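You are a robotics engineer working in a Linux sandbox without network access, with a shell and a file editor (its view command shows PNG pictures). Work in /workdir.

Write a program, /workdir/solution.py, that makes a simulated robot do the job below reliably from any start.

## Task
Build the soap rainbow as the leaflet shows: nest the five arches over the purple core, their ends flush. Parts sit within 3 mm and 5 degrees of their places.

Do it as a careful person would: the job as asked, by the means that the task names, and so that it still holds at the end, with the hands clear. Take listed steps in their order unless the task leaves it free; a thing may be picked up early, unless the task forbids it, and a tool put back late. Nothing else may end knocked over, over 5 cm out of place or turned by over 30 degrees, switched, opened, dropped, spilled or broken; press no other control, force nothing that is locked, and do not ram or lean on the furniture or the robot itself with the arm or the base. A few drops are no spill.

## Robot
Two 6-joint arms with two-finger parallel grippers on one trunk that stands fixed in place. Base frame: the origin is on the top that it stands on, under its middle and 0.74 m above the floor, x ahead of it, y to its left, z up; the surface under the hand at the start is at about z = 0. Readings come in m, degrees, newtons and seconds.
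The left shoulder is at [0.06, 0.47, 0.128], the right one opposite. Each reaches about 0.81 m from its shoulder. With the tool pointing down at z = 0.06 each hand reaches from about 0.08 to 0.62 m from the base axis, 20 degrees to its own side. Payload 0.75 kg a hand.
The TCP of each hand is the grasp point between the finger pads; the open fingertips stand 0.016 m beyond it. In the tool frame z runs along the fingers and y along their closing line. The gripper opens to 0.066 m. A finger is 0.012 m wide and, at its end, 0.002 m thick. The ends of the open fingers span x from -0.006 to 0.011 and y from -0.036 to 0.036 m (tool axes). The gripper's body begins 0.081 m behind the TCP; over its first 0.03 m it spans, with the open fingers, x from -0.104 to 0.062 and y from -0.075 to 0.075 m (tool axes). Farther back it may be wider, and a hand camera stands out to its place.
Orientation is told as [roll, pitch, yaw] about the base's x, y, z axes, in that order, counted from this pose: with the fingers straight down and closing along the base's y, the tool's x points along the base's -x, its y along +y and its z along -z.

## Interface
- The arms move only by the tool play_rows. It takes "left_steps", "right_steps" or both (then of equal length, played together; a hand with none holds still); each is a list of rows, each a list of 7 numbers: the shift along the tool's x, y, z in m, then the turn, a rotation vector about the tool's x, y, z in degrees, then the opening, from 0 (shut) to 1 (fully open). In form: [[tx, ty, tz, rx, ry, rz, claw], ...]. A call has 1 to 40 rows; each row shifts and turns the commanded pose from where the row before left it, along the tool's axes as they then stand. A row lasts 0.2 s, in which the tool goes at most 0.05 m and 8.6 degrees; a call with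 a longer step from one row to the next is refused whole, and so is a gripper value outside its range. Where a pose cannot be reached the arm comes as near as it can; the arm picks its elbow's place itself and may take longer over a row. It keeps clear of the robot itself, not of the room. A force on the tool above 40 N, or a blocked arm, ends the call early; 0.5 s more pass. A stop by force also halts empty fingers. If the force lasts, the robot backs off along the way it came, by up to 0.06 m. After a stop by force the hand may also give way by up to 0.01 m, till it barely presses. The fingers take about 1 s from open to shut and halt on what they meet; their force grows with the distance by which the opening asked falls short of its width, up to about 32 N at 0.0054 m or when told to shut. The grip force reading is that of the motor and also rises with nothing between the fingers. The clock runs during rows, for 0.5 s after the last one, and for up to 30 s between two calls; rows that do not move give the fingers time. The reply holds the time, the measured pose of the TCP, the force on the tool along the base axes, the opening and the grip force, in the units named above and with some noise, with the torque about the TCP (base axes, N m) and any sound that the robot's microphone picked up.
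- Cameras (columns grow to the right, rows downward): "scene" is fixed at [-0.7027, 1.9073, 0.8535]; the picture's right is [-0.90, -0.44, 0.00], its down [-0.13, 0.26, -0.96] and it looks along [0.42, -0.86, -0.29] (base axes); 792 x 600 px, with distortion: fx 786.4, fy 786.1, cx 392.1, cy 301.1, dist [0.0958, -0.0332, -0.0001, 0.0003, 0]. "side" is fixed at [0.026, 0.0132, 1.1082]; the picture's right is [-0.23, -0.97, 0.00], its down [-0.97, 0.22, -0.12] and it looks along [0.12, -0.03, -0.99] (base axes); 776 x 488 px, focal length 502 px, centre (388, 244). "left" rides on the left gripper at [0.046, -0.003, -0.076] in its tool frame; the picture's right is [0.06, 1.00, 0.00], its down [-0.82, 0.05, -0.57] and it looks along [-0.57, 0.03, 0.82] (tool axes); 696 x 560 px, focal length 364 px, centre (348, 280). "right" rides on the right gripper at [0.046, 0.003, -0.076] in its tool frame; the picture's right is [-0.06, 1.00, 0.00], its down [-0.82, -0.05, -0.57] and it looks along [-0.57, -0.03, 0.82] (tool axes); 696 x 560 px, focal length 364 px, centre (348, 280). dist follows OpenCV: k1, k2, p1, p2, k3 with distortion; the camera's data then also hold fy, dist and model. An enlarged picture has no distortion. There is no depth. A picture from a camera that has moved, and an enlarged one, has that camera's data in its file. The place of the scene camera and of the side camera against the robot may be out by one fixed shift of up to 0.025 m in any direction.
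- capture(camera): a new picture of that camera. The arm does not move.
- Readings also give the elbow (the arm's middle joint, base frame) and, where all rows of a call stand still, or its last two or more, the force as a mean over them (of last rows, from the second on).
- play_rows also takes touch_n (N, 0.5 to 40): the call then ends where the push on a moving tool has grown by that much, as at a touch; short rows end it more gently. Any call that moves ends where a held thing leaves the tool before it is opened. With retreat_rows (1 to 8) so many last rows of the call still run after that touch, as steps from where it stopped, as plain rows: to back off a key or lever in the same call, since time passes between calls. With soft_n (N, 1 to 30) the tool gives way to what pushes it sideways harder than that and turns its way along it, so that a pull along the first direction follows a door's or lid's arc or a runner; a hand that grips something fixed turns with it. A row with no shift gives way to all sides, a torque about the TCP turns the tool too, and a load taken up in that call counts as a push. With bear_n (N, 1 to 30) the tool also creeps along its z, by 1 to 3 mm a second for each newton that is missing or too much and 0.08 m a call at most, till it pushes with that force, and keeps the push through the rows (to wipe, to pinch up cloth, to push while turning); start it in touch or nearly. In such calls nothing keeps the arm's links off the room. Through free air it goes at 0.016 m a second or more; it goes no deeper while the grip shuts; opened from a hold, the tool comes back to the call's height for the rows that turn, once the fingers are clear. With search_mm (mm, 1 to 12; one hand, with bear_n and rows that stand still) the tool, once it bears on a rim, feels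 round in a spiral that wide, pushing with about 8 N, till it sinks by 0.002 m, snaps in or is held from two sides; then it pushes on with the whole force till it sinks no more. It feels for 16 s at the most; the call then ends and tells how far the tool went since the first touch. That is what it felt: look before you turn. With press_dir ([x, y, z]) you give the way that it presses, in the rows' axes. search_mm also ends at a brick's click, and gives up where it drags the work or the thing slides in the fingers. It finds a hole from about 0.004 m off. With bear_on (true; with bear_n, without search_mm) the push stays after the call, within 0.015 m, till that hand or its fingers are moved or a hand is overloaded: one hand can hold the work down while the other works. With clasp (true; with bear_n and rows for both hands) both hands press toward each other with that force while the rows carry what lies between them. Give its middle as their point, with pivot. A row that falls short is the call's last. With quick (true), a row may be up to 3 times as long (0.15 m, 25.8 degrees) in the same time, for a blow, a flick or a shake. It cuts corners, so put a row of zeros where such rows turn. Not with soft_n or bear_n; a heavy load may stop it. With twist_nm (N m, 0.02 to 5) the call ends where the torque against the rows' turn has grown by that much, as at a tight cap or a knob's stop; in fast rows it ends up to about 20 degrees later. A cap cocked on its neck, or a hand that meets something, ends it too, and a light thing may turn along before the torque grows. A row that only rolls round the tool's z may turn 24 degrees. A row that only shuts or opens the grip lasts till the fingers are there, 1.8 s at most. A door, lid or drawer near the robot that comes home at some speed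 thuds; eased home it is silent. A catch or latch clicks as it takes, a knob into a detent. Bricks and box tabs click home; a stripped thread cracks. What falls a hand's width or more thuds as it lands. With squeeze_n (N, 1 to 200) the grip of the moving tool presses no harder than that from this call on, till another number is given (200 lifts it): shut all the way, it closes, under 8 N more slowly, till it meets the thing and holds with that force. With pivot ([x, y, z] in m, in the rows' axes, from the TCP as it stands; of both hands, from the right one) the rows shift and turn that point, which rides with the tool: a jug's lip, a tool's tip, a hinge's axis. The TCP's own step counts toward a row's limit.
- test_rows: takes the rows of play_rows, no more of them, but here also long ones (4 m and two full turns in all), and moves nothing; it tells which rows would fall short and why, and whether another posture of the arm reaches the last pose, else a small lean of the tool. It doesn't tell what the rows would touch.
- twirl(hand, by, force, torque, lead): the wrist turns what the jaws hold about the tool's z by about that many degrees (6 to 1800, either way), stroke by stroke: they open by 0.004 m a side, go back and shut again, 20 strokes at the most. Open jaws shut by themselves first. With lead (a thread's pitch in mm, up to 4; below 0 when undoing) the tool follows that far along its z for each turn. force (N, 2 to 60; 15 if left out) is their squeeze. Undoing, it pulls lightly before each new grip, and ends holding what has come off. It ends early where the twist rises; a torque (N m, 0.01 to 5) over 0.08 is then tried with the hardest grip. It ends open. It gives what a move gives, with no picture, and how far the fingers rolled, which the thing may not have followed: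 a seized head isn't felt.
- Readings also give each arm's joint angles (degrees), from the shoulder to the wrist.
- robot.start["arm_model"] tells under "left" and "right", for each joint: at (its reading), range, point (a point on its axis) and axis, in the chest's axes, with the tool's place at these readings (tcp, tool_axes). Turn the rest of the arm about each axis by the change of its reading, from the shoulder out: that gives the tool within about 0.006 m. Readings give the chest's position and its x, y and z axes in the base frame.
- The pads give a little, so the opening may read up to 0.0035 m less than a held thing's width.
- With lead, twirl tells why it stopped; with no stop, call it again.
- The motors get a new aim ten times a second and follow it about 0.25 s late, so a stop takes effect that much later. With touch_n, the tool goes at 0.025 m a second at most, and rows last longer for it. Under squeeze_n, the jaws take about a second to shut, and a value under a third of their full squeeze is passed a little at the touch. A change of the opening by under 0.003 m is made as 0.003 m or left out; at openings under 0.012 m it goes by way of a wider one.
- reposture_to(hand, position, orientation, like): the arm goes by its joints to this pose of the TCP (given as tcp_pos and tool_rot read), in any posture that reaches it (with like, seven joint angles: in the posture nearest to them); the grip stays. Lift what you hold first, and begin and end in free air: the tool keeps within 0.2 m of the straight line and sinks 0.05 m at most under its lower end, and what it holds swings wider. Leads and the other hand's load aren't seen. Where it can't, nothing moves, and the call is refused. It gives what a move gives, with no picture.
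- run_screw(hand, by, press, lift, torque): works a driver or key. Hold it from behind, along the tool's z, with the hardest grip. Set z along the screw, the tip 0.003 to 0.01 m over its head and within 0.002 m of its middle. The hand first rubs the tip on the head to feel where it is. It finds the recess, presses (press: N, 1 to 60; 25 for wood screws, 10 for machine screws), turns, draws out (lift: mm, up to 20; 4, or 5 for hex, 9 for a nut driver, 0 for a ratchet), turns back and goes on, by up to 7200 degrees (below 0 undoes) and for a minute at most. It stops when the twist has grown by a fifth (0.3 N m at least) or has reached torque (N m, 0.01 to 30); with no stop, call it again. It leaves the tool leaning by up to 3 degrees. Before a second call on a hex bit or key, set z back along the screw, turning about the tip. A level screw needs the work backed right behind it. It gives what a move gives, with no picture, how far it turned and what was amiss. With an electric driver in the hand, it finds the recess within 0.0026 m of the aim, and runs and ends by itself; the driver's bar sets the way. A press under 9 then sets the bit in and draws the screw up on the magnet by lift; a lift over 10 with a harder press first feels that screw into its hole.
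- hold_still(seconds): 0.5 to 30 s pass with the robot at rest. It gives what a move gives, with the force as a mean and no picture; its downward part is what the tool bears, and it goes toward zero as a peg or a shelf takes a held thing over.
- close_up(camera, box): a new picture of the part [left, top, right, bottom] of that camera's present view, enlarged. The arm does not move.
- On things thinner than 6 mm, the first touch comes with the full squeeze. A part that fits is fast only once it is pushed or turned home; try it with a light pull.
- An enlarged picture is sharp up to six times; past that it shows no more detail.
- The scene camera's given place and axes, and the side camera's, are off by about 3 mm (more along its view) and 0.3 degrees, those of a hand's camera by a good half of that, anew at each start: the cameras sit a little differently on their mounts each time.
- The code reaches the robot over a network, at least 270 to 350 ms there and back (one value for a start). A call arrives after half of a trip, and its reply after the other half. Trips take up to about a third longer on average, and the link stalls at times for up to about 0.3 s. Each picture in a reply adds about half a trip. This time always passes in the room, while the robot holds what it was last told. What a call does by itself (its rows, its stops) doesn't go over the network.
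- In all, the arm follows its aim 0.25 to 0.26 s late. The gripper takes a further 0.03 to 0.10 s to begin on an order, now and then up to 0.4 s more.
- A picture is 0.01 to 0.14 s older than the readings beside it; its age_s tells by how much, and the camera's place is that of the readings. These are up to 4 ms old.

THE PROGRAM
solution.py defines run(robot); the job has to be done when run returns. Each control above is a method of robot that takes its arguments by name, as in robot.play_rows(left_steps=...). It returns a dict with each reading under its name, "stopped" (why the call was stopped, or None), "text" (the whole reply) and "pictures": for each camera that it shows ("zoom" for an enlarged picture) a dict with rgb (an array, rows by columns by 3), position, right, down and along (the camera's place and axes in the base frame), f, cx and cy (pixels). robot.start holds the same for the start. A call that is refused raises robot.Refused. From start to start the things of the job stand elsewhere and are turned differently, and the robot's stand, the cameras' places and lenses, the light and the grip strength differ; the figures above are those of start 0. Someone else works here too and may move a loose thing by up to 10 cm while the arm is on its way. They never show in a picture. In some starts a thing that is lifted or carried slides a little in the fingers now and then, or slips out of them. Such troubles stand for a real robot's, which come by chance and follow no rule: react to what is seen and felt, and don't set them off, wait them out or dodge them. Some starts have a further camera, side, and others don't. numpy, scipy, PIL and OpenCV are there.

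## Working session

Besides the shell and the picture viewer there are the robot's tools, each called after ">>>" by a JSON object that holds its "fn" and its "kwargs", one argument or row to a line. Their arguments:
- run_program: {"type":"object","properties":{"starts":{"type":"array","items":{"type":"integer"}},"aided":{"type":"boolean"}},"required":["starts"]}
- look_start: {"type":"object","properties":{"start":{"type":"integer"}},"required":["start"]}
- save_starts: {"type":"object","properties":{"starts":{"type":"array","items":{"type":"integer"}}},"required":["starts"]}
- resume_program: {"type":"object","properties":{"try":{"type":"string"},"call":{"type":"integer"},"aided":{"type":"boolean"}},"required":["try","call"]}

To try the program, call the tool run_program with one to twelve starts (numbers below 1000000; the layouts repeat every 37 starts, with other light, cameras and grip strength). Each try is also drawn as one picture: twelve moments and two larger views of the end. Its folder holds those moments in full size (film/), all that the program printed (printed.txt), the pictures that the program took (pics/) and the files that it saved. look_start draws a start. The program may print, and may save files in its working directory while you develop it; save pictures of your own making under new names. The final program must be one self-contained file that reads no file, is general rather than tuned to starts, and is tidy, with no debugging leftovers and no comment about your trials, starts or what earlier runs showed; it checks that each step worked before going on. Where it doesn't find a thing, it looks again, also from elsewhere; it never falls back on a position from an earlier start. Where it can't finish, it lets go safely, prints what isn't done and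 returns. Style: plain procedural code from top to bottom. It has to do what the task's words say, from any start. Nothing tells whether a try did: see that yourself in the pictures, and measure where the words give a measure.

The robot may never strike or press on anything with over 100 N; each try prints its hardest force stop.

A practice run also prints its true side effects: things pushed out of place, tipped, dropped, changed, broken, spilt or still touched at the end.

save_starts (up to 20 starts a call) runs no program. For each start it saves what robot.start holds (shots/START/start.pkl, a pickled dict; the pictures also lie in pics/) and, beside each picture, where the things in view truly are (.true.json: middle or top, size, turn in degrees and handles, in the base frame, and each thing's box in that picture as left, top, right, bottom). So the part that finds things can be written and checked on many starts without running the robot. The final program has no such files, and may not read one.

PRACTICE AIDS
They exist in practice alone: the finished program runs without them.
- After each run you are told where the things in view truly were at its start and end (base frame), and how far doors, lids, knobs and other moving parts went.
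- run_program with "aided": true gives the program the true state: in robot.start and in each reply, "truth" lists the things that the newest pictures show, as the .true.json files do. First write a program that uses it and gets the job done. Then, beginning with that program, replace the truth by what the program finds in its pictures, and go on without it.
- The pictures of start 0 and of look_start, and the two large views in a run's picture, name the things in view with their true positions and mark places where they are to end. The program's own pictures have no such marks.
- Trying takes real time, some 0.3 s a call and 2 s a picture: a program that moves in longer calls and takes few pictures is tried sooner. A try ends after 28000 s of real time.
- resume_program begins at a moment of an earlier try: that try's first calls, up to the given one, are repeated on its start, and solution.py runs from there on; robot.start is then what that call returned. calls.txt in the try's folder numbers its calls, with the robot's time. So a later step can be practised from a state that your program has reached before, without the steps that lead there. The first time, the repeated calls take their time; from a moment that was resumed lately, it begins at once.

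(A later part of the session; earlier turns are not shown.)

```bash
cd /workdir; cat src/p4_job.py
```

```text
# ---------------------------------------------------------------- finding things

def park(arm):
    """Take a hand to its own side, clear of the work and of the other arm."""
    place = np.array([0.27, 0.85 * SHOULDERS[arm["hand"]][1], 0.25])
    return any(travel(arm, (DOWN, place)) for _ in range(3))


def balance_colours(arm, y):
    """Take the camera's colour cast from the bare table under the hand."""
    travel(arm, (leaning(0, 0, -90 * np.sign(y)), np.array([0.27, y, 0.27])))
    view = look(arm)
    arm["gain"] = arm["gain"] * TABLE_RGB / np.median(view["rgb"][:200, 200:500], axis=(0, 1))


def survey_views(arm, x):
    """Pictures from high up, strip by strip over the table."""
    for y, lean in SURVEY:
        travel(arm, (leaning(lean, 0, 90), np.array([x, y, 0.27])))
        yield look(arm)


def turn_skew(arm, correction, seen):
    """Correct the tool's orientation; a pose that was seen from the tool turns with it."""
    arm["skew"] = correction @ arm["skew"]
    tcp = tool_pose(arm)[1]
    return correction @ seen[0], tcp + correction @ (seen[1] - tcp)


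def measure_mould(arm, mould):
    """Look at the mould from close by. That it is level gives the tilt of the tool's readings,
    and that it stays put while the hand moves along it gives their yaw."""
    seen = []
    for along, height in ((-0.01, 0.15), (-0.04, 0.13), (0.02, 0.13)):
        mould = facing(upright(mould, CORE_HEIGHT), mould[1] - SHOULDERS["right"])
        travel(arm, (mould[0] @ DOWN, placed(mould, np.array([along, 0, height - CORE_HEIGHT]))), 0.13)
        if not seen:
            calibrate_mount(arm, look(arm))
        view = look(arm)
        cores = [pose for _, pose in sightings(view, "purple", CORE_HEIGHT)[:1]]
        fits = [fit_mould(view, upright(guess, guess[1][2]), firmness(5, 0.01), view["fingers"], 25)
                for guess in cores + [mould]]
        mould, match = max(fits, key=lambda fit: fit[1])
        if match < 0.6:
            return None
        mould = turn_skew(arm, turn(*np.degrees(np.cross(mould[0][:, 2], [0, 0, 1]))), mould)
        seen.append((view["tool"][1], mould[1] - view["tool"][1]))
    moved, looked_moved = seen[2][0] - seen[1][0], seen[1][1] - seen[2][1]
    yaw = np.degrees(np.arcsin(np.cross(unit(looked_moved * [1, 1, 0]), unit(moved * [1, 1, 0]))[2]))
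    return facing(turn_skew(arm, turn(0, 0, np.clip(yaw, -8, 8)), mould), mould[1] - SHOULDERS["right"])


def find_mould(arm):
    """Search for the purple core, and measure the mould around it."""
    balance_colours(arm, SURVEY[0][0])
    for x in (0.27, 0.22, 0.31):
        for view in survey_views(arm, x):
            for doubt, core in sightings(view, "purple", CORE_HEIGHT)[:1]:
                if doubt < 0.009 and core[1][0] < 0.36 and wrist_room("right", (DOWN, core[1])) > 0:
                    mould = measure_mould(arm, core)
                    if mould is not None:
                        return mould
    return None


def survey(arm, world, x):
    """Find the arches that are still loose, and the front edge of the leaflets."""
    best, front = {}, np.ones(CELLS)
    for view in survey_views(arm, x):
        for sheet in paper_sheets(view):
            edge = on_level(view, sheet, 0)
            edge = edge[np.linalg.norm(edge - view["tool"][1], axis=1) < 0.45]
            np.minimum.at(front, cells_of(edge)[1], edge[:, 0])
        for name in LAYERS[LAYERS.index(world["top"]) + 1:]:
            for doubt, pose in sightings(view, name, LEG):
                doubt += 0.004 * sum(other == name and np.linalg.norm(place - pose[1]) < 0.04
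                                     for other, place in world["missed"])
                if doubt < best.get(name, (0.022,))[0] and np.linalg.norm(pose[1] - SHOULDERS["right"]) < 0.78:
                    best[name] = doubt, pose
    world["leaflet"] = cv2.erode(front[None], np.ones((1, 21)))
    world["arches"].update({name: upright(pose, LEG) for name, (_, pose) in best.items()})


def inspect(arm, world, name):
    """Look from several sides for an arch that is not as expected; forget it if it is not about there."""
    place = np.r_[world["arches"].pop(name)[1][:2], 0.03]
    views = []
    for pose in choose_viewpoints(arm, world, place):
        travel(arm, pose)
        views.append(look(arm))
    arch = any_pose(views, name, place)
    if arch is None:
        world["missed"].append((name, place))
    else:
        world["arches"][name] = grounded(name, arch)


def find_again(view, name, guess):
    """The exact pose of an arch that should lie about as guessed, or None."""
    guess = levelled(guess)
    vertical = np.abs(guess[0][2]) > 0.98
    belief = firmness(np.where(vertical, 12, [3, 1.5, 3] if vertical.any() else 6), np.where(vertical, 0.005, 0.015))
    fits = [fit_arch(view, name, guess, guess, belief, view["fingers"], reach) for reach in (12, 30)]
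    patches = colour_patches(view, name)
    for patch in sorted(patches, key=cv2.contourArea)[-2:]:
        start = fit_patch(view, name, patch, guess, belief, view["fingers"])[0]
        fits.append(fit_arch(view, name, start, (guess[0], start[1]), belief, view["fingers"]))
    fits = [(pose, match) for pose, match in fits if match > 0.6 and abs(pose[1][2] - guess[1][2]) < 0.014]
    return max(fits, key=lambda fit: fit[1])[0] if fits else None


def holding(arm):
    """Whether the fingers are still as far apart as when they shut on an arch."""
    return arm["claw"] == 0 and opening(arm) > max(arm["width"] - 0.004, 0.003)


def see_held(view, name, held, lifted=True):
    """Where the held arch now sits in the tool frame, or None if it is not seen there.
    Once lifted, it may have slid along the fingers or swung about the line between their pads."""
    prior = compose(view["tool"], held)
    pads = compose(inverse(held), (np.eye(3), TIP - [0, 0, BITE - WALL / 2]))
    belief = firmness([4, 8, 4], [0.001, 0.002, 0.005], pads) if lifted else firmness([5, 1.5, 4], 0.004)
    fits = [fit_arch(view, name, prior, prior, belief, view["border"], 9)]
    if fits[0][1] < 0.75:
        for patch in sorted(colour_patches(view, name), key=cv2.contourArea)[-1:]:
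            start = fit_patch(view, name, patch, prior, belief, view["fingers"])[0]
            fits += [fit_arch(view, name, start, prior, belief, view[hidden]) for hidden in ("border", "fingers")]
    pose, match = max(fits, key=lambda fit: fit[1])
    return compose(inverse(view["tool"]), pose) if match > 0.5 else None


def see_mould(view, world, name, arch):
    """Measure the mould anew by the edges that the hand and the arches leave in view."""
    hidden = paint(view["fingers"].copy(), project(view, arch, arch_corners(name)), 3)
    paint(hidden, project(view, world["mould"], arch_corners(world["top"])), 4)
    mould, match = fit_mould(view, world["mould"], firmness([0.5, 0.5, 0.7], [0.002, 0.003, 0.0015]), hidden, 14)
    if match > 0.6:
        world["mould"] = mould
    return match > 0.6


# ---------------------------------------------------------------- handling

def let_go(arm, claw):
    """Open the fingers and draw them back along themselves."""
    set_claw(arm, claw)
    glide(arm, [backed(tool_pose(arm), 0.045)], 0.01)


def approach(arm, world, name):
    """Choose a grip and bring the open hand before it. Returns the grip and the arch as seen from there."""
    for _ in range(3):
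        grip = choose_grip(arm, world, name)
        if grip is None:
            break
        arm["claw"] = grip["claw"]
        travel(arm, backed(grip["poses"][0], 0.09))
        arch = find_again(look(arm), name, world["arches"][name])
        if arch is None:
            world["failed"].append(grip["poses"][0])
            break
        if arm is not world["builder"]:
            arch = turn_skew(arm, levelled(arch)[0] @ arch[0].T, arch)
        shift, twist = gap(arch, world["arches"][name])
        world["arches"][name] = arch[0], grounded(name, arch)[1]
        room = wrist_room(arm["hand"], aim_for(arm, compose(arch, grip["pose"])))
        if np.linalg.norm(shift) < 0.02 and np.linalg.norm(twist) < 10 and room > 0.006:
            return grip, arch
    return None, None


def straddle(arm, name, grip, arch):
    """Bring the open fingers to their places on the arch, by sight. Returns its pose in the tool frame."""
    if not glide(arm, [backed(compose(arch, grip["pose"]), 0.04)], 0.012):
        return None
    allowed = np.array([0.0025, 0.0025, 0.0012, 2, 3, 2.5]) * (1 if grip["use"] == "nest" else 1.5)
    for distance, slack in ((0.032, 0), (0, 1), (0, 1), (0, 1.3), (0, 1.8)):
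        if not settle(arm, backed(compose(arch, grip["pose"]), distance), 0.002):
            return None
        view = look(arm)
        before, arch = arch, find_again(view, name, arch)
        if arch is None or np.linalg.norm(arch[1] - before[1]) > 0.014:
            return None
        if np.all(np.abs(np.r_[gap(view["tool"], compose(arch, grip["pose"]))]) < slack * allowed):
            return compose(inverse(view["tool"]), arch)
    return None


def grasp(arm, name, held):
    """Shut the fingers. Returns where the arch then sits between them, or None."""
    shut = set_claw(arm, 0.0)
    arm["width"] = opening(arm)
    return (see_held(look(arm), name, held, lifted=False) or held) if shut and holding(arm) else None


def twist_round(arm, world, name):
    """Cage the arch between the fingers, without squeezing, and turn it on the table."""
    steps = twist_of(world["arches"][name], tool_pose(arm))
    set_claw(arm, (2 * HALF_LENGTH + 0.0015) / FULL_OPENING)
    done = glide(arm, [tool for tool, _ in steps])
    world["arches"][name] = steps[-1][1]
    return done


def carry(arm, world, name, held, pose):
    """Lift the held arch just clear of the rest, and bring the tool to the pose."""
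    axes, place = tool_pose(arm)
    height = max(clear_height(arm, world, name, held, pose), place[2])
    return glide(arm, [(axes, np.r_[place[:2], height])], 0.012) and travel(arm, pose, height) and holding(arm)


def set_aside(arm, world, name, grip, held):
    """Stand the held arch on a free spot of the table."""
    choice = choose_spot(arm, world, name, grip, held)
    if choice is None or not carry(arm, world, name, held, shifted(choice["poses"][0], [0, 0, 0.018])):
        return False
    held = see_held(look(arm), name, held) or held
    pose = compose(choice["spot"], inverse(held))
    pose = shifted(pose, [0, 0, max(0.002 - placed(pose, hand_points(grip["claw"]))[:, 2].min(), 0)])
    if not (settle(arm, shifted(pose, [0, 0, 0.01]), 0.003) and shake_to(arm, shifted(pose, [0, 0, -0.002]), 1.0)):
        return False
    world["arches"][name] = choice["spot"]
    return True


def enters_pocket(name, arch, mould):
    """Whether both ends of an arch are down in the pocket, or its feet stand exactly over the opening."""
    feet = placed(compose(inverse(mould), arch), arch_corners(name).reshape(2, -1, 3)[:, [0, -1]])
    down, aside = feet[..., 2].min(axis=1).max(), np.abs(feet[..., 1]).max() - HALF_LENGTH
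    return (down < RIM - 0.002 and aside < 0.002) or (down < RIM + 0.001 and aside < 0.0008)


def nest(arm, world, name, held):
    """Lower the held arch over the rainbow and ease it into the pocket, correcting by sight."""
    held = facing(held, [-1, 0, 0])
    target, presses = np.array([0, 0, RADIUS[world["top"]] + LEG + 0.008]), 0
    if not carry(arm, world, name, held, compose(shifted(world["mould"], target + [0, 0, 0.005]), inverse(held))):
        return False
    for tried in range(18):
        pose = compose((world["mould"][0], placed(world["mould"], target)), inverse(held))
        if not (settle(arm, pose, 0.0015) if target[2] > 0 else shake_to(arm, pose)) or not holding(arm):
            return False
        view = look(arm)
        held = see_held(view, name, held)
        if held is None:
            return False
        arch = compose(view["tool"], held)
        see_mould(view, world, name, arch)
        shift, twist = gap(arch, world["mould"])
        print("   nest %s h %.1f" % (name, target[2] * 1e3), np.round(shift * 1e3, 1), np.round(twist, 1))
        if target[2] < 0:
            presses += 1
            if enters_pocket(name, arch, world["mould"]) or presses == 6:
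                world["arches"][name] = world["mould"]
                return True
            # It rests on the rim, where the push bends the arm aside: slide it back over the opening.
            target = np.clip(target - [0.5 * shift[0], 0.8 * shift[1], 0.0005], -0.006, 0.006)
        elif target[2] > HOVER:
            target[2] = HOVER
        elif np.all(np.abs(np.r_[shift[:2], twist]) < (1 + tried / 5) * np.array([0.0015, 0.0006, 1, 3, 0.7])):
            target[2] = -0.001
    return False


def put_down(arm, world, name, held):
    """Lower an arch that is still in the hand onto whatever is under it."""
    points = placed(compose(tool_pose(arm), held), arch_corners(name))
    drop = (points[:, 2] - height_maps(world, name)[-1][cells_of(points)]).min()
    glide(arm, [shifted(tool_pose(arm), [0, 0, -max(drop, 0)])], 0.006)


def move_arch(arm, world, name):
    """Take an arch one step on: into the mould if the grip allows, else to where a better one can be had."""
    grip, arch = approach(arm, world, name)
    if grip is None:
        return False
    held, done = straddle(arm, name, grip, arch), False
    if held is not None and grip["use"] == "twist":
        done = twist_round(arm, world, name)
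    elif held is not None and (held := grasp(arm, name, held)) is not None:
        done = grip["use"] == "nest" and arm is world["builder"] and nest(arm, world, name, held)
        if not done and holding(arm):
            done = set_aside(arm, world, name, grip, held)
        if not done:
            world["arches"][name] = compose(tool_pose(arm), held)
        if not done and holding(arm):
            put_down(arm, world, name, held)
    let_go(arm, grip["claw"])
    if not done:
        world["failed"].append(grip["poses"][0])
    return done


def fetch(helper, world, name):
    """Have the left hand move an arch to where the right one can take it."""
    if not park(world["builder"]):
        return False
    balance_colours(helper, 0.12)
    calibrate_mount(helper, look(helper))
    done = move_arch(helper, world, name)
    park(helper)
    return done


def check_seat(arm, world, name):
    """Look, with the hand clear, whether an arch sits in its place."""
    pose = backed(compose(world["mould"], end_grip(name, 0, 0, 0)["pose"]), 0.045)
    arm["claw"] = 1.0
    if opening(arm) < 0.06 or np.linalg.norm(gap(tool_pose(arm), pose)[0]) > 0.02:
        travel(arm, pose)
    view = look(arm)
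    arch = find_again(view, name, world["mould"])
    if arch is None or not see_mould(view, world, name, arch):
        return False
    world["arches"][name] = arch
    print("   left %s" % name, np.round(gap(arch, world["mould"])[0] * 1e3, 1), np.round(gap(arch, world["mould"])[1], 1))
    shift, twist = gap(facing(arch, world["mould"][0][:, 0]), world["mould"])
    return np.all(np.abs(shift) < [0.0028, 0.0018, 0.002]) and np.all(np.abs(twist) < [2, 10, 3])


def add_layer(arm, helper, world, name):
    """Bring one arch to its place, starting over from what is seen whenever a step fails."""
    surveys = 0
    for _ in range(16):
        if name not in world["arches"]:
            survey(arm, world, (0.27, 0.22, 0.31)[surveys % 3])
            surveys += 1
        elif np.linalg.norm(world["arches"][name][1] - world["mould"][1]) < 0.02 and check_seat(arm, world, name):
            del world["arches"][name]
            world["top"] = name
            return True
        elif not (fetch(helper, world, name) if needs_helper(helper, world, name) else move_arch(arm, world, name)):
            print("The", name, "arch is not where it should be; looking for it.")
            arm["claw"] = 1.0
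            inspect(arm, world, name)
    return False


def run(robot):
    arm, helper = new_arm(robot, "right"), new_arm(robot, "left")
    if not park(helper):
        print("Not done: the left arm could not be moved out of the way.")
        return
    world = {"mould": find_mould(arm), "top": "purple", "builder": arm, "arches": {}, "missed": [], "failed": []}
    if world["mould"] is None:
        print("Not done: the mould was not found.")
    else:
        for name in LAYERS[1:]:
            if not add_layer(arm, helper, world, name):
                print("Not done:", ", ".join(LAYERS[LAYERS.index(name):]), "not nested.")
                break
        else:
            print("The rainbow is built.")
    park(arm)
```

```bash
cd /workdir; cat src/p2_see.py; cat dev/plan_all.py; cat dev/wrap.py; cat dev/sab.py; cat dev/f.sh; cat dev/calls.py
```

```text
# ---------------------------------------------------------------- seeing

def look(arm):
    """A picture of the hand camera, with where it and the tool truly were."""
    picture = arm["robot"].capture(camera=arm["hand"])["pictures"][arm["hand"]]
    axes, place = compose(camera_pose(picture), inverse(arm["mount"]))
    tool = arm["skew"] @ axes, place
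    rgb = cv2.GaussianBlur(np.asarray(picture["rgb"], np.float32), (0, 0), 0.7) * np.float32(arm["gain"])
    view = {"rgb": rgb, "hsv": cv2.cvtColor(rgb, cv2.COLOR_RGB2HSV), "tool": tool, "opening": opening(arm),
            "camera": compose(tool, shifted(arm["mount"], arm["mount_error"])),
            "f": picture["f"], "centre": np.array([picture["cx"], picture["cy"]]) - 0.5}
    view["border"] = np.pad(np.zeros(np.subtract(rgb.shape[:2], 4), np.uint8), 2, constant_values=1)
    view["fingers"] = view["border"].copy()
    for side in (-1, 1):
        outer, top, bottom, inner = project(view, tool, finger_corners(view, side))
        paint(view["fingers"], [top, bottom, top + 900 * unit(outer - top), bottom + 900 * unit(inner - bottom)], 5)
    return view


def project(view, pose, points):
    """The pixels of points that are given in the frame of a pose."""
    local = placed(compose(inverse(view["camera"]), pose), points)
    return view["centre"] + view["f"] * local[..., :2] / np.maximum(local[..., 2:], 1e-3)


def on_level(view, pixels, height):
    """Where the rays of pixels meet a level plane."""
    axes, place = view["camera"]
    rays = np.insert((pixels - view["centre"]) / view["f"], 2, 1, axis=-1) @ axes.T
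    return place + rays * (place[2] - height) / np.maximum(-rays[..., 2:], 0.05)


def paint(image, pixels, margin, value=1):
    hull = cv2.convexHull(np.clip(np.round(pixels), -3000, 3000).astype(np.int32))
    cv2.fillPoly(image, [hull], value)
    cv2.polylines(image, [hull], True, value, 2 * margin + 1)
    return image


def sample(image, pixels):
    grid = pixels.reshape(len(pixels), -1, 2).astype(np.float32)
    values = cv2.remap(image, grid, None, cv2.INTER_LINEAR, borderMode=cv2.BORDER_REPLICATE)
    return values.reshape(pixels.shape[:-1] + image.shape[2:])


def chroma(rgb):
    return (rgb + 5) / (rgb + 5).sum(axis=-1, keepdims=True)


def outlines(mask, least_area):
    mask = cv2.morphologyEx(mask.astype(np.uint8), cv2.MORPH_OPEN, np.ones((3, 3)))
    mask = cv2.morphologyEx(mask, cv2.MORPH_CLOSE, np.ones((7, 7)))
    contours = cv2.findContours(mask, cv2.RETR_EXTERNAL, cv2.CHAIN_APPROX_NONE)[0]
    return [contour[:, 0] for contour in contours if cv2.contourArea(contour) > least_area]


def coloured(view, name):
    """The pixels that have the colour of a part."""
    if name not in view:
        low, high, least = HUES[name]
        hue, saturation, value = cv2.split(view["hsv"])
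        view[name] = ((hue - low) % 360 < high - low) & (saturation > least) & (saturation * value > 12)
    return view[name]


def colour_patches(view, name):
    return outlines(coloured(view, name), 80)


def paper_sheets(view):
    """Outlines of the leaflets: large, white, and ahead of the work."""
    hue, saturation, value = cv2.split(view["hsv"])
    ahead = on_level(view, np.indices(hue.shape).T[..., ::-1].swapaxes(0, 1), 0)[..., 0] > 0.33
    scale = view["f"] / view["camera"][1][2]
    return outlines((saturation < 0.31) & (value > 100) & ahead, 0.003 * scale ** 2)


def loose_patches(view, name):
    """The patches of a colour that are not printed on a leaflet."""
    leaflets = np.zeros_like(view["border"])
    for sheet in paper_sheets(view):
        paint(leaflets, sheet, 0)
    return [patch for patch in colour_patches(view, name) if sample(leaflets, patch).mean() < 0.8]


def finger_corners(view, side):
    return (FINGER + [0, view["opening"] / 2, 0]) * [1, side, 1]


def firmness(degrees, metres, frame=(np.eye(3), np.zeros(3))):
    """How firmly a guessed pose is believed, from the doubt in it about and along the axes of a frame on it."""
    axes, pivot = frame
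    moves = np.block([[axes.T, np.zeros((3, 3))], [axes.T @ np.cross(np.eye(3), pivot).T, axes.T]])
    moves = moves / np.r_[np.radians(degrees) * np.ones(3), metres * np.ones(3)][:, None]
    return moves.T @ moves


def adjust(view, pose, prior, belief, points, normals, found, scale):
    """Move a pose so that its points fall on the lines found for them in the picture, against the
    firmness of the belief in a prior pose. Returns the pose and the points' misses in pixels."""
    to_camera = view["camera"][0].T @ prior[0]
    for _ in range(4):
        local = placed(compose(inverse(view["camera"]), pose), points)
        misses = ((found - project(view, pose, points)) * normals).sum(axis=1)
        slope = np.c_[normals, -(normals * local[:, :2]).sum(axis=1) / local[:, 2]]
        slope = slope * view["f"] / local[:, 2:] @ to_camera
        rates = np.c_[np.cross(points @ pose[0].T @ prior[0], slope), slope]
        weighted = rates.T / (4 * (scale ** 2 + misses ** 2))
        shift, twist = gap(pose, prior)
        step = np.linalg.solve(weighted @ rates + belief, weighted @ misses - belief @ np.r_[np.radians(twist), shift])
        pose = turn(*np.degrees(prior[0] @ step[:3])) @ pose[0], pose[1] + prior[0] @ step[3:]
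    return pose, misses


def find_edges(view, pixels, normals, reach, colour):
    """Along each normal, the place where the colour ends (None: where the dark fingers end)."""
    steps = np.arange(-reach - 1, reach + 1.1, 0.5)
    lines = pixels[:, None] + normals[:, None] * steps[:, None]
    sideways = (normals[:, ::-1] * [1, -1])[:, None]
    rgb = np.mean([sample(view["rgb"], lines + k * sideways) for k in range(-2, 3)], axis=0)
    change, brightness = rgb[:, 2:] - rgb[:, :-2], rgb[:, 1:-1].sum(axis=2)
    contrast = np.linalg.norm(change, axis=2)
    if colour is None:
        score = change.sum(axis=2) / (brightness + 200)
    else:
        unlike = np.linalg.norm(chroma(rgb) - colour, axis=2)
        score = 3 * (unlike[:, 2:] - unlike[:, :-2]) + contrast / (brightness + 60)
    near = np.abs(np.arange(score.shape[1]) - score.argmax(axis=1)[:, None]) <= 2
    best = np.clip((contrast * near).argmax(axis=1), 1, score.shape[1] - 2)
    before, peak, after = (contrast[np.arange(len(best)), best + k] for k in (-1, 0, 1))
    fraction = np.clip(0.5 * (before - after) / np.minimum(before - 2 * peak + after, -1e-9), -1, 1)
    return pixels + normals * (steps[best + 1] + 0.5 * fraction)[:, None]


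def fit_edges(view, pose, prior, belief, edges_at, colour, hidden, reach):
    """Fit a body by its edges, searching ever less far. edges_at(pose) gives their two ends.
    Returns the pose and the share of the visible edge that was found in its place."""
    while True:
        starts, ends = edges_at(pose)
        runs = project(view, pose, ends) - project(view, pose, starts)
        lengths = np.minimum(np.linalg.norm(runs, axis=1), 900)
        marks = np.arange(0.5, lengths.sum(), 3)
        edge = np.searchsorted(np.cumsum(lengths), marks)
        points = ends[edge] + (starts - ends)[edge] * ((np.cumsum(lengths)[edge] - marks) / lengths[edge])[:, None]
        pixels, normals = project(view, pose, points), unit(runs)[edge, ::-1] * [1, -1]
        shown = sum(sample(hidden, pixels + k * reach * normals) for k in (-1, 0, 1)) == 0
        if shown.sum() < 12:
            return pose, 0.0
        found = find_edges(view, pixels[shown], normals[shown], reach, colour)
        pose, misses = adjust(view, pose, prior, belief, points[shown], normals[shown], found, reach / 5)
        if reach <= 2.5:
            return pose, np.mean(np.abs(misses) < 0.8)
        reach = max(2.5, reach * 0.68)


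def fit_patch(view, name, patch, prior, belief, hidden):
    """Rough pose of an arch from the extent of its colour patch, and the mean miss in m."""
    angle = np.arange(48) * np.pi / 24
    compass = np.c_[np.cos(angle), np.sin(angle)]
    farthest = patch[(patch @ compass.T).argmax(axis=0)]
    pose, corners = prior, arch_corners(name)
    shown = sample(hidden, farthest + 2 * compass) == 0
    if shown.sum() < 8:
        return pose, 1.0
    for scale in (12, 5, 2):
        points = corners[(project(view, pose, corners) @ compass.T).argmax(axis=0)]
        pose, misses = adjust(view, pose, prior, belief, points[shown], compass[shown],
                              (farthest + 0.5 * compass)[shown], scale)
    pixel = np.linalg.norm(pose[1] - view["camera"][1]) / view["f"]
    return pose, np.abs(misses).mean() * pixel + 0.006 * (1 - shown.mean())


def silhouette(view, name, pose, margin=0):
    image = np.zeros_like(view["border"])
    for piece in project(view, pose, arch_pieces(name)):
        paint(image, piece, margin)
    return image


def fit_arch(view, name, pose, prior, belief, hidden, reach=14):
    """Exact pose of an arch from its outline against the background."""
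    def outline(pose):
        cuts = np.linspace(*arch_outline(name, placed(inverse(pose), view["camera"][1])), 6)
        starts, ends = cuts[:-1].reshape(-1, 3), cuts[1:].reshape(-1, 3)
        first, last = project(view, pose, starts), project(view, pose, ends)
        outside = (first + last) / 2 + 4 * unit(last - first)[:, ::-1] * [1, -1]
        free = sample(silhouette(view, name, pose), outside) == 0
        return starts[free], ends[free]

    own = view["rgb"][(silhouette(view, name, pose, 4) > 0) & coloured(view, name)]
    if len(own) < 30:
        return pose, 0.0
    return fit_edges(view, pose, prior, belief, outline, np.median(chroma(own), axis=0), hidden, reach)


def fit_mould(view, prior, belief, hidden, reach):
    """Exact pose of the mould from the edges of its top: the outer ones and the pocket's ends."""
    def top_edges(pose):
        eye = placed(inverse(pose), view["camera"][1])
        middles = (BLOCK + np.roll(BLOCK, 1, axis=0)) * [0.5, 0.5, 0]
        sharp = ((eye - middles) * unit(middles)).sum(axis=1) < 0.005
        return (np.vstack([BLOCK[sharp], POCKET[[1, 3]]]),
                np.vstack([np.roll(BLOCK, 1, axis=0)[sharp], POCKET[[2, 0]]]))

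    wood = project(view, prior, np.array([[x, y, RIM] for x in np.linspace(-0.06, 0.06, 13) for y in (-0.035, 0.035)]))
    wood = wood[sample(hidden, wood) == 0]
    if len(wood) < 3:
        return prior, 0.0
    colour = np.median(chroma(sample(view["rgb"], wood)), axis=0)
    return fit_edges(view, prior, prior, belief, top_edges, colour, hidden, reach)


def sightings(view, name, height):
    """Where the picture may show that arch standing: (doubt, pose), the surest first."""
    patches = sorted(loose_patches(view, name), key=cv2.contourArea)[-6:]
    # A highlight may cut an arch's colour in two, so pairs of patches are tried as well.
    patches += [np.vstack([one, other]) for i, one in enumerate(patches) for other in patches[:i]]
    belief = firmness([2, 2, 40], [0.03, 0.03, 0.005])
    found = []
    for patch in patches:
        extent = on_level(view, patch, height + RADIUS[name] / 2)
        if not RADIUS[name] < np.ptp(extent, axis=0).max() < 0.055 + 2.5 * RADIUS[name]:
            continue
        place = np.r_[(extent.min(axis=0) + extent.max(axis=0))[:2] / 2, height]
        pose, miss = min((fit_patch(view, name, patch, (turn(0, 0, yaw), place), belief, view["fingers"])
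                          for yaw in (0, 45, 90, 135)), key=lambda fit: fit[1])
        if miss < 0.012:
            pose, match = fit_arch(view, name, pose, upright(pose, height), belief, view["fingers"], 8)
            found.append((miss + 0.006 * (1 - match) + 0.1 * abs(pose[1][2] - height), pose))
    return sorted(found, key=lambda sighting: sighting[0])


def overlap(view, name, pose, patches):
    """How well an arch at a pose covers its colour patches, and nothing else: 0 to 1."""
    seen, drawn = cv2.fillPoly(np.zeros_like(view["border"]), patches, 1), silhouette(view, name, pose)
    shown = view["fingers"] == 0
    return np.count_nonzero(seen & drawn & shown) / (1 + np.count_nonzero((seen | drawn) & shown))


def patches_near(view, name, place):
    """The largest patch of a colour near a place, and those right beside it."""
    patches = [patch for patch in loose_patches(view, name)
               if np.linalg.norm(on_level(view, patch.mean(axis=0), place[2]) - place) < 0.13]
    largest = max(patches, key=cv2.contourArea, default=None)
    size = 2 * RADIUS[name] * view["f"] / np.linalg.norm(view["camera"][1] - place)
    return [patch for patch in patches if np.linalg.norm(patch.mean(axis=0) - largest.mean(axis=0)) < 0.9 * size]


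def any_pose(views, name, place):
    """The pose of an arch that lies near the place in any way at all, from several views; or None."""
    seen = [(view, patches) for view in views for patches in [patches_near(view, name, place)] if patches]
    if len(seen) < 2:
        return None
    guesses, wide, narrow = [], firmness(25, 0.03), firmness(1.5, 0.005)
    for view, patches in seen:
        outline, fits = np.vstack(patches), []
        middle = on_level(view, (outline.min(axis=0) + outline.max(axis=0)) / 2, place[2])
        for (roll, pitch), yaw in product(LIES, range(0, 360, 45)):
            axes = turn(0, 0, yaw) @ turn(roll, pitch, 0)
            start = axes, middle - axes[:, 2] * (RADIUS[name] - LEG) / 2
            fits.append(fit_patch(view, name, outline, start, wide, view["fingers"])[0])
        fits.sort(key=lambda pose: -overlap(view, name, pose, patches))
        fits = [fit_arch(view, name, pose, pose, wide, view["fingers"], 8)[0] for pose in fits[:8]]
        guesses += fits + [upright(pose, pose[1][2]) for pose in fits[:3]]
    results = []
    for guess in guesses:
        scores, places = [], []
        for view, patches in seen:
            pose = fit_patch(view, name, np.vstack(patches), guess, narrow, view["fingers"])[0]
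            pose, match = fit_arch(view, name, pose, guess, narrow, view["fingers"], 8)
            scores.append(match + overlap(view, name, pose, patches))
            places.append(pose[1])
        if sorted(scores)[-2] > 1.1:
            square = np.abs(guess[0][2]).max() > 0.99
            results.append((sum(scores) + 0.1 * square, (guess[0], np.average(places, axis=0, weights=np.power(scores, 4)))))
    return max(results, key=lambda result: result[0])[1] if results else None


def calibrate_mount(arm, view):
    """Correct the camera's place on the hand by where it sees the open fingers."""
    one, other = finger_corners(view, 1)[::-1], finger_corners(view, -1)
    edges = np.vstack([one[:-1], other[:-1]]), np.vstack([one[1:], other[1:]])
    pose, match = fit_edges(view, view["tool"], view["tool"], firmness(0.1, 0.003),
                            lambda pose: edges, None, view["border"], 20)
    if match > 0.75:
        arm["mount_error"] = arm["mount_error"] - gap(pose, view["tool"])[0]
    return match > 0.75

import sys,json,numpy as np
sys.path.insert(0,'.'); sys.path.insert(0,'dev')
import final as F
from final import *
from arches import ARCHES
F.robot_agrees=lambda arm,poses:True
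F.tool_pose=lambda arm:arm['pose']
def things(s):
    out={}
    for c in('scene','side','right','left'):
        try: d=json.load(open(f'shots/{s}/pics/000_{c}.true.json'))
        except: continue
        for t in (d if isinstance(d,list) else d.get('truth',d.get('things'))): out[t['name']]=t
    return out
import time
for s in map(int,sys.argv[1:]) if len(sys.argv)>1 else range(37):
    T=things(s); m=T['rainbow mould']['centre'] if 'rainbow mould' in T else [T['soap stamp body']['centre'][0]+.023,T['soap stamp body']['centre'][1]-.46]
    world={'mould':(turn(0,0,90),np.array([m[0],m[1],CORE_HEIGHT])),'top':'purple','failed':[],'leaflet':np.full((1,CELLS),m[0]+.2),
           'arches':{n:(turn(0,0,yaw),np.array([x,y,LEG])) for k,n,x,y,h,yaw in ARCHES if k==s}}
    arm={'pose':(leaning(0,0,90),np.array([.24,-.1,.1])),'hand':'right','sag':np.array([.002,-.002,-.004,0,0,0]),'skew':np.eye(3)}; line=[]; world['builder']=arm
    for n in LAYERS[1:]:
        steps=[]
        for k in range(4):
            c=choose_grip(arm,world,n)
            if c is None: steps.append(f'NONE{np.round(world["arches"][n][1][:2],3)}'); break
            if c['use']=='nest':
                if c['cost']>12: steps.append('sq%.0f'%c['cost'])
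                break
            arm['pose']=c['poses'][0]; side=abs(c['pose'][0][0,1])>.9
            if c['use']=='twist':
                world['arches'][n]=twist_of(world['arches'][n],arm['pose'])[-1][1]; steps.append('tw%.0f/%.0f'%(c['cost'],np.degrees(np.arcsin(abs(c['pose'][0][2,1]))))); continue
            sp=choose_spot(arm,world,n,c,inverse(c['pose']))
            steps.append(('S' if side else 'e')+'%.0f'%c['cost']+('/%.0f'%sp['cost'] if sp else ' NOSPOT'))
            if sp is None: break
            world['arches'][n]=sp['spot']
        if steps: line.append(n[0]+' '+' '.join(steps))
        del world['arches'][n]; world['top']=n
    print(s,'; '.join(line),flush=True)

# ---- development wrapper
import pickle as _pk, builtins as _b, time as _t, traceback as _tb
_LOG=[]; _out=open('dev.txt','w'); _PIC=[0]
def print(*a):
    _b.print(len(_LOG),*a,file=_out,flush=True)
    if not str(a[0]).startswith('  '): _b.print(len(_LOG),*a)
class _Proxy:
    def __init__(s,r): s._r=r; s.start=r.start; s.Refused=r.Refused
    def __getattr__(s,k):
        f=getattr(s._r,k)
        def g(**kw):
            r=f(**kw); d={a:b for a,b in r.items() if a!='pictures'}; d['call']=k; d['kw']=kw
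            d['cams']={c:{a:b for a,b in p.items() if a!='rgb'} for c,p in r.get('pictures',{}).items()}
            _LOG.append(d); return r
        return g
def _hook(name,after):
    f=globals()[name]
    def g(*a,**k):
        r=f(*a,**k); after(r,*a,**k); return r
    globals()[name]=g
def _truth(name):
    for d in _LOG[::-1]:
        if d['call']=='capture':
            for t in d.get('truth',[]):
                if name+' soap' in t['name']: return t['centre'],t['yaw'],t['tilt']
            return None
def _r(x,k=1,n=1): return np.round(np.array(x)*k,n).tolist()
def _onlook(v,arm): _LOG[-1]['arm']={k:(x.copy() if hasattr(x,'copy') else x) for k,x in arm.items() if k in('skew','gain','mount','mount_error','sag')}; _LOG[-1]['opening']=v['opening']
_hook('look',_onlook)
_hook('find_mould',lambda m,arm:print('  mould',m and _r(m[1],1e3),m and _r(degrees_of(m[0])),'skew',_r(degrees_of(arm['skew'])),'mount',_r(arm['mount_error'],1e3)))
def _ang(R):
    up=R[2]; return 'yaw%.0f up%s'%(np.degrees(np.arctan2(R[1,0],R[0,0])),_r(up,1,2))
_hook('survey',lambda r,arm,w,x:print('  survey',{k:_r(p[1][:2],1e3,0) for k,p in w['arches'].items()},'leaflet',_r(w['leaflet'][0,160:400:40],1e3,0)))
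_hook('choose_grip',lambda c,arm,w,n:print('  grip',n,arm['hand'][0],c and (c['use'],round(float(c['cost'])),'lean',_r(lean_of(arm['hand'],c['poses'][0])[0],1,0),'d',_r(-c['pose'][0][:,2],1,2),'close',_r(c['pose'][0][:,1],1,1),round(c['claw'],2))))
_hook('choose_spot',lambda c,arm,w,n,g,h:print('  spot',n,c and (round(float(c['cost'])),_r(c['spot'][1],1e3,0),_ang(c['spot'][0]),_r(lean_of(arm['hand'],c['poses'][0])[0],1,0))))
def _mid(n,p): return _r(placed(p,np.array([0,0,(RADIUS[n]-LEG)/2])),1e3,0)
_hook('find_again',lambda p,v,n,g:print('  again',n,p and (_mid(n,p),_ang(p[0])),_truth(n)))
_hook('any_pose',lambda p,v,n,g:print('  any',n,p and (_mid(n,p),_ang(p[0])),_truth(n)))
_hook('see_held',lambda p,v,n,h,**k:print('  held',n,p and (_r(gap(p,h)[0],1e3),_r(gap(p,h)[1])),v['opening'],_truth(n)))
_run=run
def run(robot):
    t=_t.process_time()
    try: _run(_Proxy(robot))
    except Exception: print(_tb.format_exc())
    finally: _pk.dump(({a:b for a,b in robot.start.items() if a!='pictures'},_LOG),open('log.pkl','wb')); print('  cpu',_t.process_time()-t)

# ---- practice: bring about hard states on purpose
_MODE='@MODE@'; _done=set(); _rng=[None]
_nest=nest; _needs=needs_helper
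def needs_helper(helper,world,name):
    if _MODE=='left' and name not in _done:
        _done.add(name)
        if min((c['cost'] for c in grip_choices(helper,world,name)),default=np.inf)<90: return True
    return _needs(helper,world,name)
def nest(arm,world,name,held):
    if _MODE=='left' or name in _done: return _nest(arm,world,name,held)
    _done.add(name); rng=np.random.default_rng(int(abs(tool_pose(arm)[1].sum())*1e5))
    held=facing(held,[-1,0,0]); maps=height_maps(world,name)
    for _ in range(3000):
        if _MODE=='mould':
            off=rng.uniform(-1,1,2)*[.075,.055]; 
            arch=compose(world['mould'],(turn(0,0,rng.uniform(-40,40)),np.r_[off,RADIUS[world['top']]+LEG+.02]))
            pose=compose(arch,inverse(held))
            if pose_cost(arm,maps,pose,hand_points(1.0))<20: break
        else:
            tilt=turn(rng.choice([-1,1])*50,0,0) if _MODE=='end' else turn(0,rng.choice([-1,1])*75,0)
            spot=turn(0,0,rng.uniform(0,360)),np.array([rng.uniform(.15,.36),rng.uniform(-.4,.05),LEG])
            arch=spot[0]@tilt,spot[1]*[1,1,0]
            arch=shifted(arch,[0,0,(.02 if _MODE=='end' else .04)-placed(arch,arch_corners(name))[:,2].min()])
            pose=compose(arch,inverse(held)); aim=aim_for(arm,pose)
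            if stands_free(maps,name,spot)==0 and wrist_room('right',aim)>.02 and abs(lean_of('right',aim)[1])<150 and crowding(maps,placed(pose,hand_points(1.0)))==0 and robot_agrees(arm,[pose]): break
    else: return _nest(arm,world,name,held)
    print('  DROP',name,_r(arch[1],1e3,0),_ang(arch[0]))
    if carry(arm,world,name,held,pose): set_claw(arm,1.0)
    arm['claw']=1.0
    return False
awk -v a=$2 -v b=$3 '$1>=a && $1<=b' /workdir/runs/$1/dev.txt | grep -v 'not where\|   nest' | sed 's/\.0\b//g' | awk '{k=$0; sub(/^[0-9]+ /,"",k)} k!=p{print} {p=k}' | cut -c1-150
exec(open('/workdir/dev/rp.py').read())
r=Run(sys.argv[1])
for n in range(int(sys.argv[2]),int(sys.argv[3])+1):
    d=r.log[n-1]
    if d['call']=='play_rows':
        p=read_pose(d,'right'); rows=np.array(d['kw']['right_steps'])
        print(n,len(rows),(p[1]*1e3).round(1),lean_of('right',p)[0].round(1),'open',d['right_opening'],d['right_finger_force'],'F',d['right_wrist_force'],'room %.3f'%wrist_room('right',p),(d['stopped'] or '')[:60],[l for l in d['text'].splitlines() if not re.match(r'(clock|left_|right_|chest)',l)][:1] if (re:=__import__('re')) and not d['stopped'] else '')
    elif d['call']=='test_rows': print(n,'test',d['text'][:170])
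```

```bash
cd /workdir; sh dev/f.sh 022_start36 200 470 | cut -c1-220 | head -150
```

```text
209   any green ([340, -328, 17], 'yaw-104 up[-0.18, -0.03, -0.98]') ([0.339, -0.325, 0.016], 76, 169)
210   grip green r ('move', 261, 'lean', [11, 44, 166], 'd', [-0, -0.71, -0.71], 'close', [1, 0, -0], 1)
213   again green ([335, -330, 19], 'yaw-103 up[-0.02, 0.02, -1]') ([0.339, -0.325, 0.016], 76, 169)
218   again green ([337, -328, 19], 'yaw-103 up[-0.07, 0.01, -1]') ([0.339, -0.325, 0.016], 76, 169)
220   again green ([338, -328, 19], 'yaw-103 up[-0.07, 0.01, -1]') ([0.339, -0.325, 0.016], 76, 169)
222   held green ([2.1, 0.3, -0], [-0.3, -6.5, 0.1]) 0.0494 ([0.338, -0.326, 0.016], 76, 168)
223   spot green (8, [340, -440, 22], 'yaw-30 up[0, -1, 0]', [37, -27, -127])
227   held green ([0, 0.1, -1.8], [-3.2, 3.1, 0.2]) 0.0494 ([0.344, -0.437, 0.045], 146, 95)
233   grip green r ('move', 65, 'lean', [-39, 22, 60], 'd', [-0, -0.71, 0.71], 'close', [-1, 0, 0], 1)
235 move cut short: stopped in row 3 (right hand): the arm was blocked; the commanded pose is now the measured one
236   again green ([345, -430, 24], 'yaw-31 up[-0.04, -1, 0.03]') ([0.346, -0.437, 0.023], 147, 90)
241   again green ([347, -438, 25], 'yaw-32 up[0.01, -1, -0]') ([0.346, -0.437, 0.023], 147, 90)
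243   again green None ([0.346, -0.437, 0.023], 147, 90)
254   any green ([342, -433, 21], 'yaw150 up[-0.01, 1, -0.04]') ([0.346, -0.437, 0.023], 147, 90)
255   grip green r ('move', 70, 'lean', [-39, 23, 60], 'd', [-0, 0.71, 0.71], 'close', [1, -0, 0], 1)
258   again green ([348, -439, 25], 'yaw148 up[-0.01, 1, -0.01]') ([0.346, -0.437, 0.023], 147, 90)
261   again green ([347, -438, 25], 'yaw148 up[-0.01, 1, -0]') ([0.346, -0.437, 0.023], 147, 90)
263   again green None ([0.346, -0.437, 0.023], 147, 90)
273 move cut short: stopped in row 3 (right hand): the arm was blocked; the commanded pose is now the measured one
274   any green ([343, -431, 24], 'yaw148 up[0.01, 1, 0.1]') ([0.346, -0.437, 0.023], 147, 90)
275   grip green r ('move', 78, 'lean', [-38, 24, 58], 'd', [-0, 0.71, 0.71], 'close', [1, -0, 0], 1)
278   again green ([348, -439, 25], 'yaw148 up[-0.01, 1, -0.01]') ([0.346, -0.437, 0.023], 147, 90)
283   again green ([347, -438, 25], 'yaw148 up[-0.01, 1, -0]') ([0.346, -0.437, 0.023], 147, 90)
285   again green None ([0.346, -0.437, 0.023], 147, 90)
295 move cut short: stopped in row 3 (right hand): the arm was blocked; the commanded pose is now the measured one
296   any green ([343, -431, 24], 'yaw148 up[0.01, 1, 0.1]') ([0.346, -0.437, 0.023], 147, 90)
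297   grip green r ('move', 86, 'lean', [-38, 24, 58], 'd', [-0, 0.71, 0.71], 'close', [1, -0, 0], 1)
300   again green ([348, -439, 25], 'yaw148 up[-0.01, 1, -0.01]') ([0.346, -0.437, 0.023], 147, 90)
303   again green ([347, -438, 25], 'yaw148 up[-0.01, 1, -0]') ([0.346, -0.437, 0.023], 147, 90)
305   again green None ([0.346, -0.437, 0.023], 147, 90)
315 move cut short: stopped in row 3 (right hand): the arm was blocked; the commanded pose is now the measured one
316   any green ([343, -432, 24], 'yaw148 up[-0.09, 0.99, 0.07]') ([0.346, -0.437, 0.023], 147, 90)
317   grip green r ('move', 94, 'lean', [-38, 24, 58], 'd', [-0, 0.71, 0.71], 'close', [1, -0, 0], 1)
320   again green ([348, -439, 25], 'yaw148 up[-0.01, 1, -0.01]') ([0.346, -0.437, 0.023], 147, 90)
323   again green ([347, -438, 25], 'yaw148 up[-0.01, 1, -0]') ([0.346, -0.437, 0.023], 147, 90)
326   again green None ([0.346, -0.437, 0.023], 147, 90)
334 move cut short: stopped in row 10 (right hand): the arm was blocked; the commanded pose is now the measured one
337   any green ([342, -432, 21], 'yaw150 up[0.05, 1, -0]') ([0.346, -0.437, 0.023], 147, 90)
338   grip green r ('move', 102, 'lean', [-39, 23, 60], 'd', [-0, 0.71, 0.71], 'close', [1, -0, 0], 1)
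341   again green ([348, -439, 25], 'yaw148 up[-0.02, 1, -0]') ([0.346, -0.437, 0.023], 147, 90)
345   again green ([347, -438, 24], 'yaw148 up[-0.01, 1, -0]') ([0.346, -0.437, 0.023], 147, 90)
347   again green None ([0.346, -0.437, 0.023], 147, 90)
357 move cut short: stopped in row 3 (right hand): the arm was blocked; the commanded pose is now the measured one
358   any green ([343, -431, 24], 'yaw149 up[-0.1, 0.99, 0.04]') ([0.346, -0.437, 0.023], 147, 90)
359   grip green r ('move', 110, 'lean', [-38, 23, 59], 'd', [-0, 0.71, 0.71], 'close', [1, -0, 0], 1)
362   again green ([348, -439, 25], 'yaw148 up[-0.01, 1, -0.01]') ([0.346, -0.437, 0.023], 147, 90)
365   again green ([347, -438, 25], 'yaw148 up[-0.01, 1, -0]') ([0.346, -0.437, 0.023], 147, 90)
367   again green None ([0.346, -0.437, 0.023], 147, 90)
375 move cut short: stopped in row 10 (right hand): the arm was blocked; the commanded pose is now the measured one
378   any green ([342, -431, 22], 'yaw148 up[0.01, 0.99, 0.1]') ([0.346, -0.437, 0.023], 147, 90)
379   grip green r ('move', 118, 'lean', [-38, 24, 58], 'd', [-0, 0.71, 0.71], 'close', [1, -0, 0], 1)
382   again green ([348, -439, 25], 'yaw148 up[-0.01, 1, -0.01]') ([0.346, -0.437, 0.023], 147, 90)
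385   again green ([347, -438, 25], 'yaw148 up[-0.01, 1, -0]') ([0.346, -0.437, 0.023], 147, 90)
387   again green None ([0.346, -0.437, 0.023], 147, 90)
395 move cut short: stopped in row 10 (right hand): the arm was blocked; the commanded pose is now the measured one
398   any green ([342, -431, 21], 'yaw148 up[0.01, 0.99, 0.1]') ([0.346, -0.437, 0.023], 147, 90)
399   grip green r ('move', 126, 'lean', [-38, 24, 58], 'd', [-0, 0.71, 0.71], 'close', [1, -0, 0], 1)
402   again green ([348, -439, 25], 'yaw148 up[-0.01, 1, -0.01]') ([0.346, -0.437, 0.023], 147, 90)
405   again green ([347, -438, 25], 'yaw148 up[-0.01, 1, 0]') ([0.346, -0.437, 0.023], 147, 90)
407   again green None ([0.346, -0.437, 0.023], 147, 90)
417 move cut short: stopped in row 3 (right hand): the arm was blocked; the commanded pose is now the measured one
418   any green ([343, -432, 23], 'yaw149 up[0.04, 1, 0.01]') ([0.346, -0.437, 0.023], 147, 90)
419   grip green r ('move', 134, 'lean', [-38, 24, 59], 'd', [-0, 0.71, 0.71], 'close', [1, -0, 0], 1)
422   again green ([348, -439, 25], 'yaw148 up[-0.01, 1, -0.01]') ([0.346, -0.437, 0.023], 147, 90)
425   again green ([347, -438, 25], 'yaw148 up[-0.01, 1, 0]') ([0.346, -0.437, 0.023], 147, 90)
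427   again green None ([0.346, -0.437, 0.023], 147, 90)
437 move cut short: stopped in row 2 (right hand): the arm was blocked (forearm on something outside); the commanded pose is now the measured one
438   any green ([343, -432, 24], 'yaw148 up[-0.1, 0.99, 0.04]') ([0.346, -0.437, 0.023], 147, 90)
439   grip green r ('move', 142, 'lean', [-38, 24, 58], 'd', [-0, 0.71, 0.71], 'close', [1, -0, 0], 1)
442   again green ([348, -439, 25], 'yaw148 up[-0.02, 1, -0]') ([0.346, -0.437, 0.023], 147, 90)
445   again green ([347, -438, 25], 'yaw148 up[-0.01, 1, -0]') ([0.346, -0.437, 0.023], 147, 90)
447   again green ([347, -438, 25], 'yaw148 up[-0.01, 1, -0.01]') ([0.346, -0.437, 0.023], 147, 90)
449   held green ([-0.1, 0, 0.2], [-0.5, 0.2, -0.2]) 0.049 ([0.346, -0.437, 0.023], 148, 90)
450   spot green (19, [260, -420, 8], 'yaw180 up[0, 0, 1]', [45, 0, 90])
453   held green ([0, 0.1, 0], [0.1, 0, 0]) 0.049 ([0.262, -0.422, 0.036], 179, 3)
458   grip green r ('nest', 2, 'lean', [0, 0, -0], 'd', [-0, -0, 1], 'close', [-0, -1, 0], 1)
460 move cut short: stopped in row 2 (right hand): the arm was blocked; the commanded pose is now the measured one
461   again green ([260, -417, 20], 'yaw180 up[0.03, -0.03, 1]') ([0.262, -0.421, 0.017], 179, 0)
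465   again green ([261, -422, 16], 'yaw179 up[-0.02, -0.02, 1]') ([0.262, -0.421, 0.017], 179, 0)
467   again green ([261, -422, 16], 'yaw179 up[-0.01, -0.02, 1]') ([0.262, -0.421, 0.017], 179, 0)
469   held green ([0.1, -0.7, -0.1], [-0.1, -0.4, 0.4]) 0.0445 ([0.262, -0.422, 0.017], 179, 0)
```

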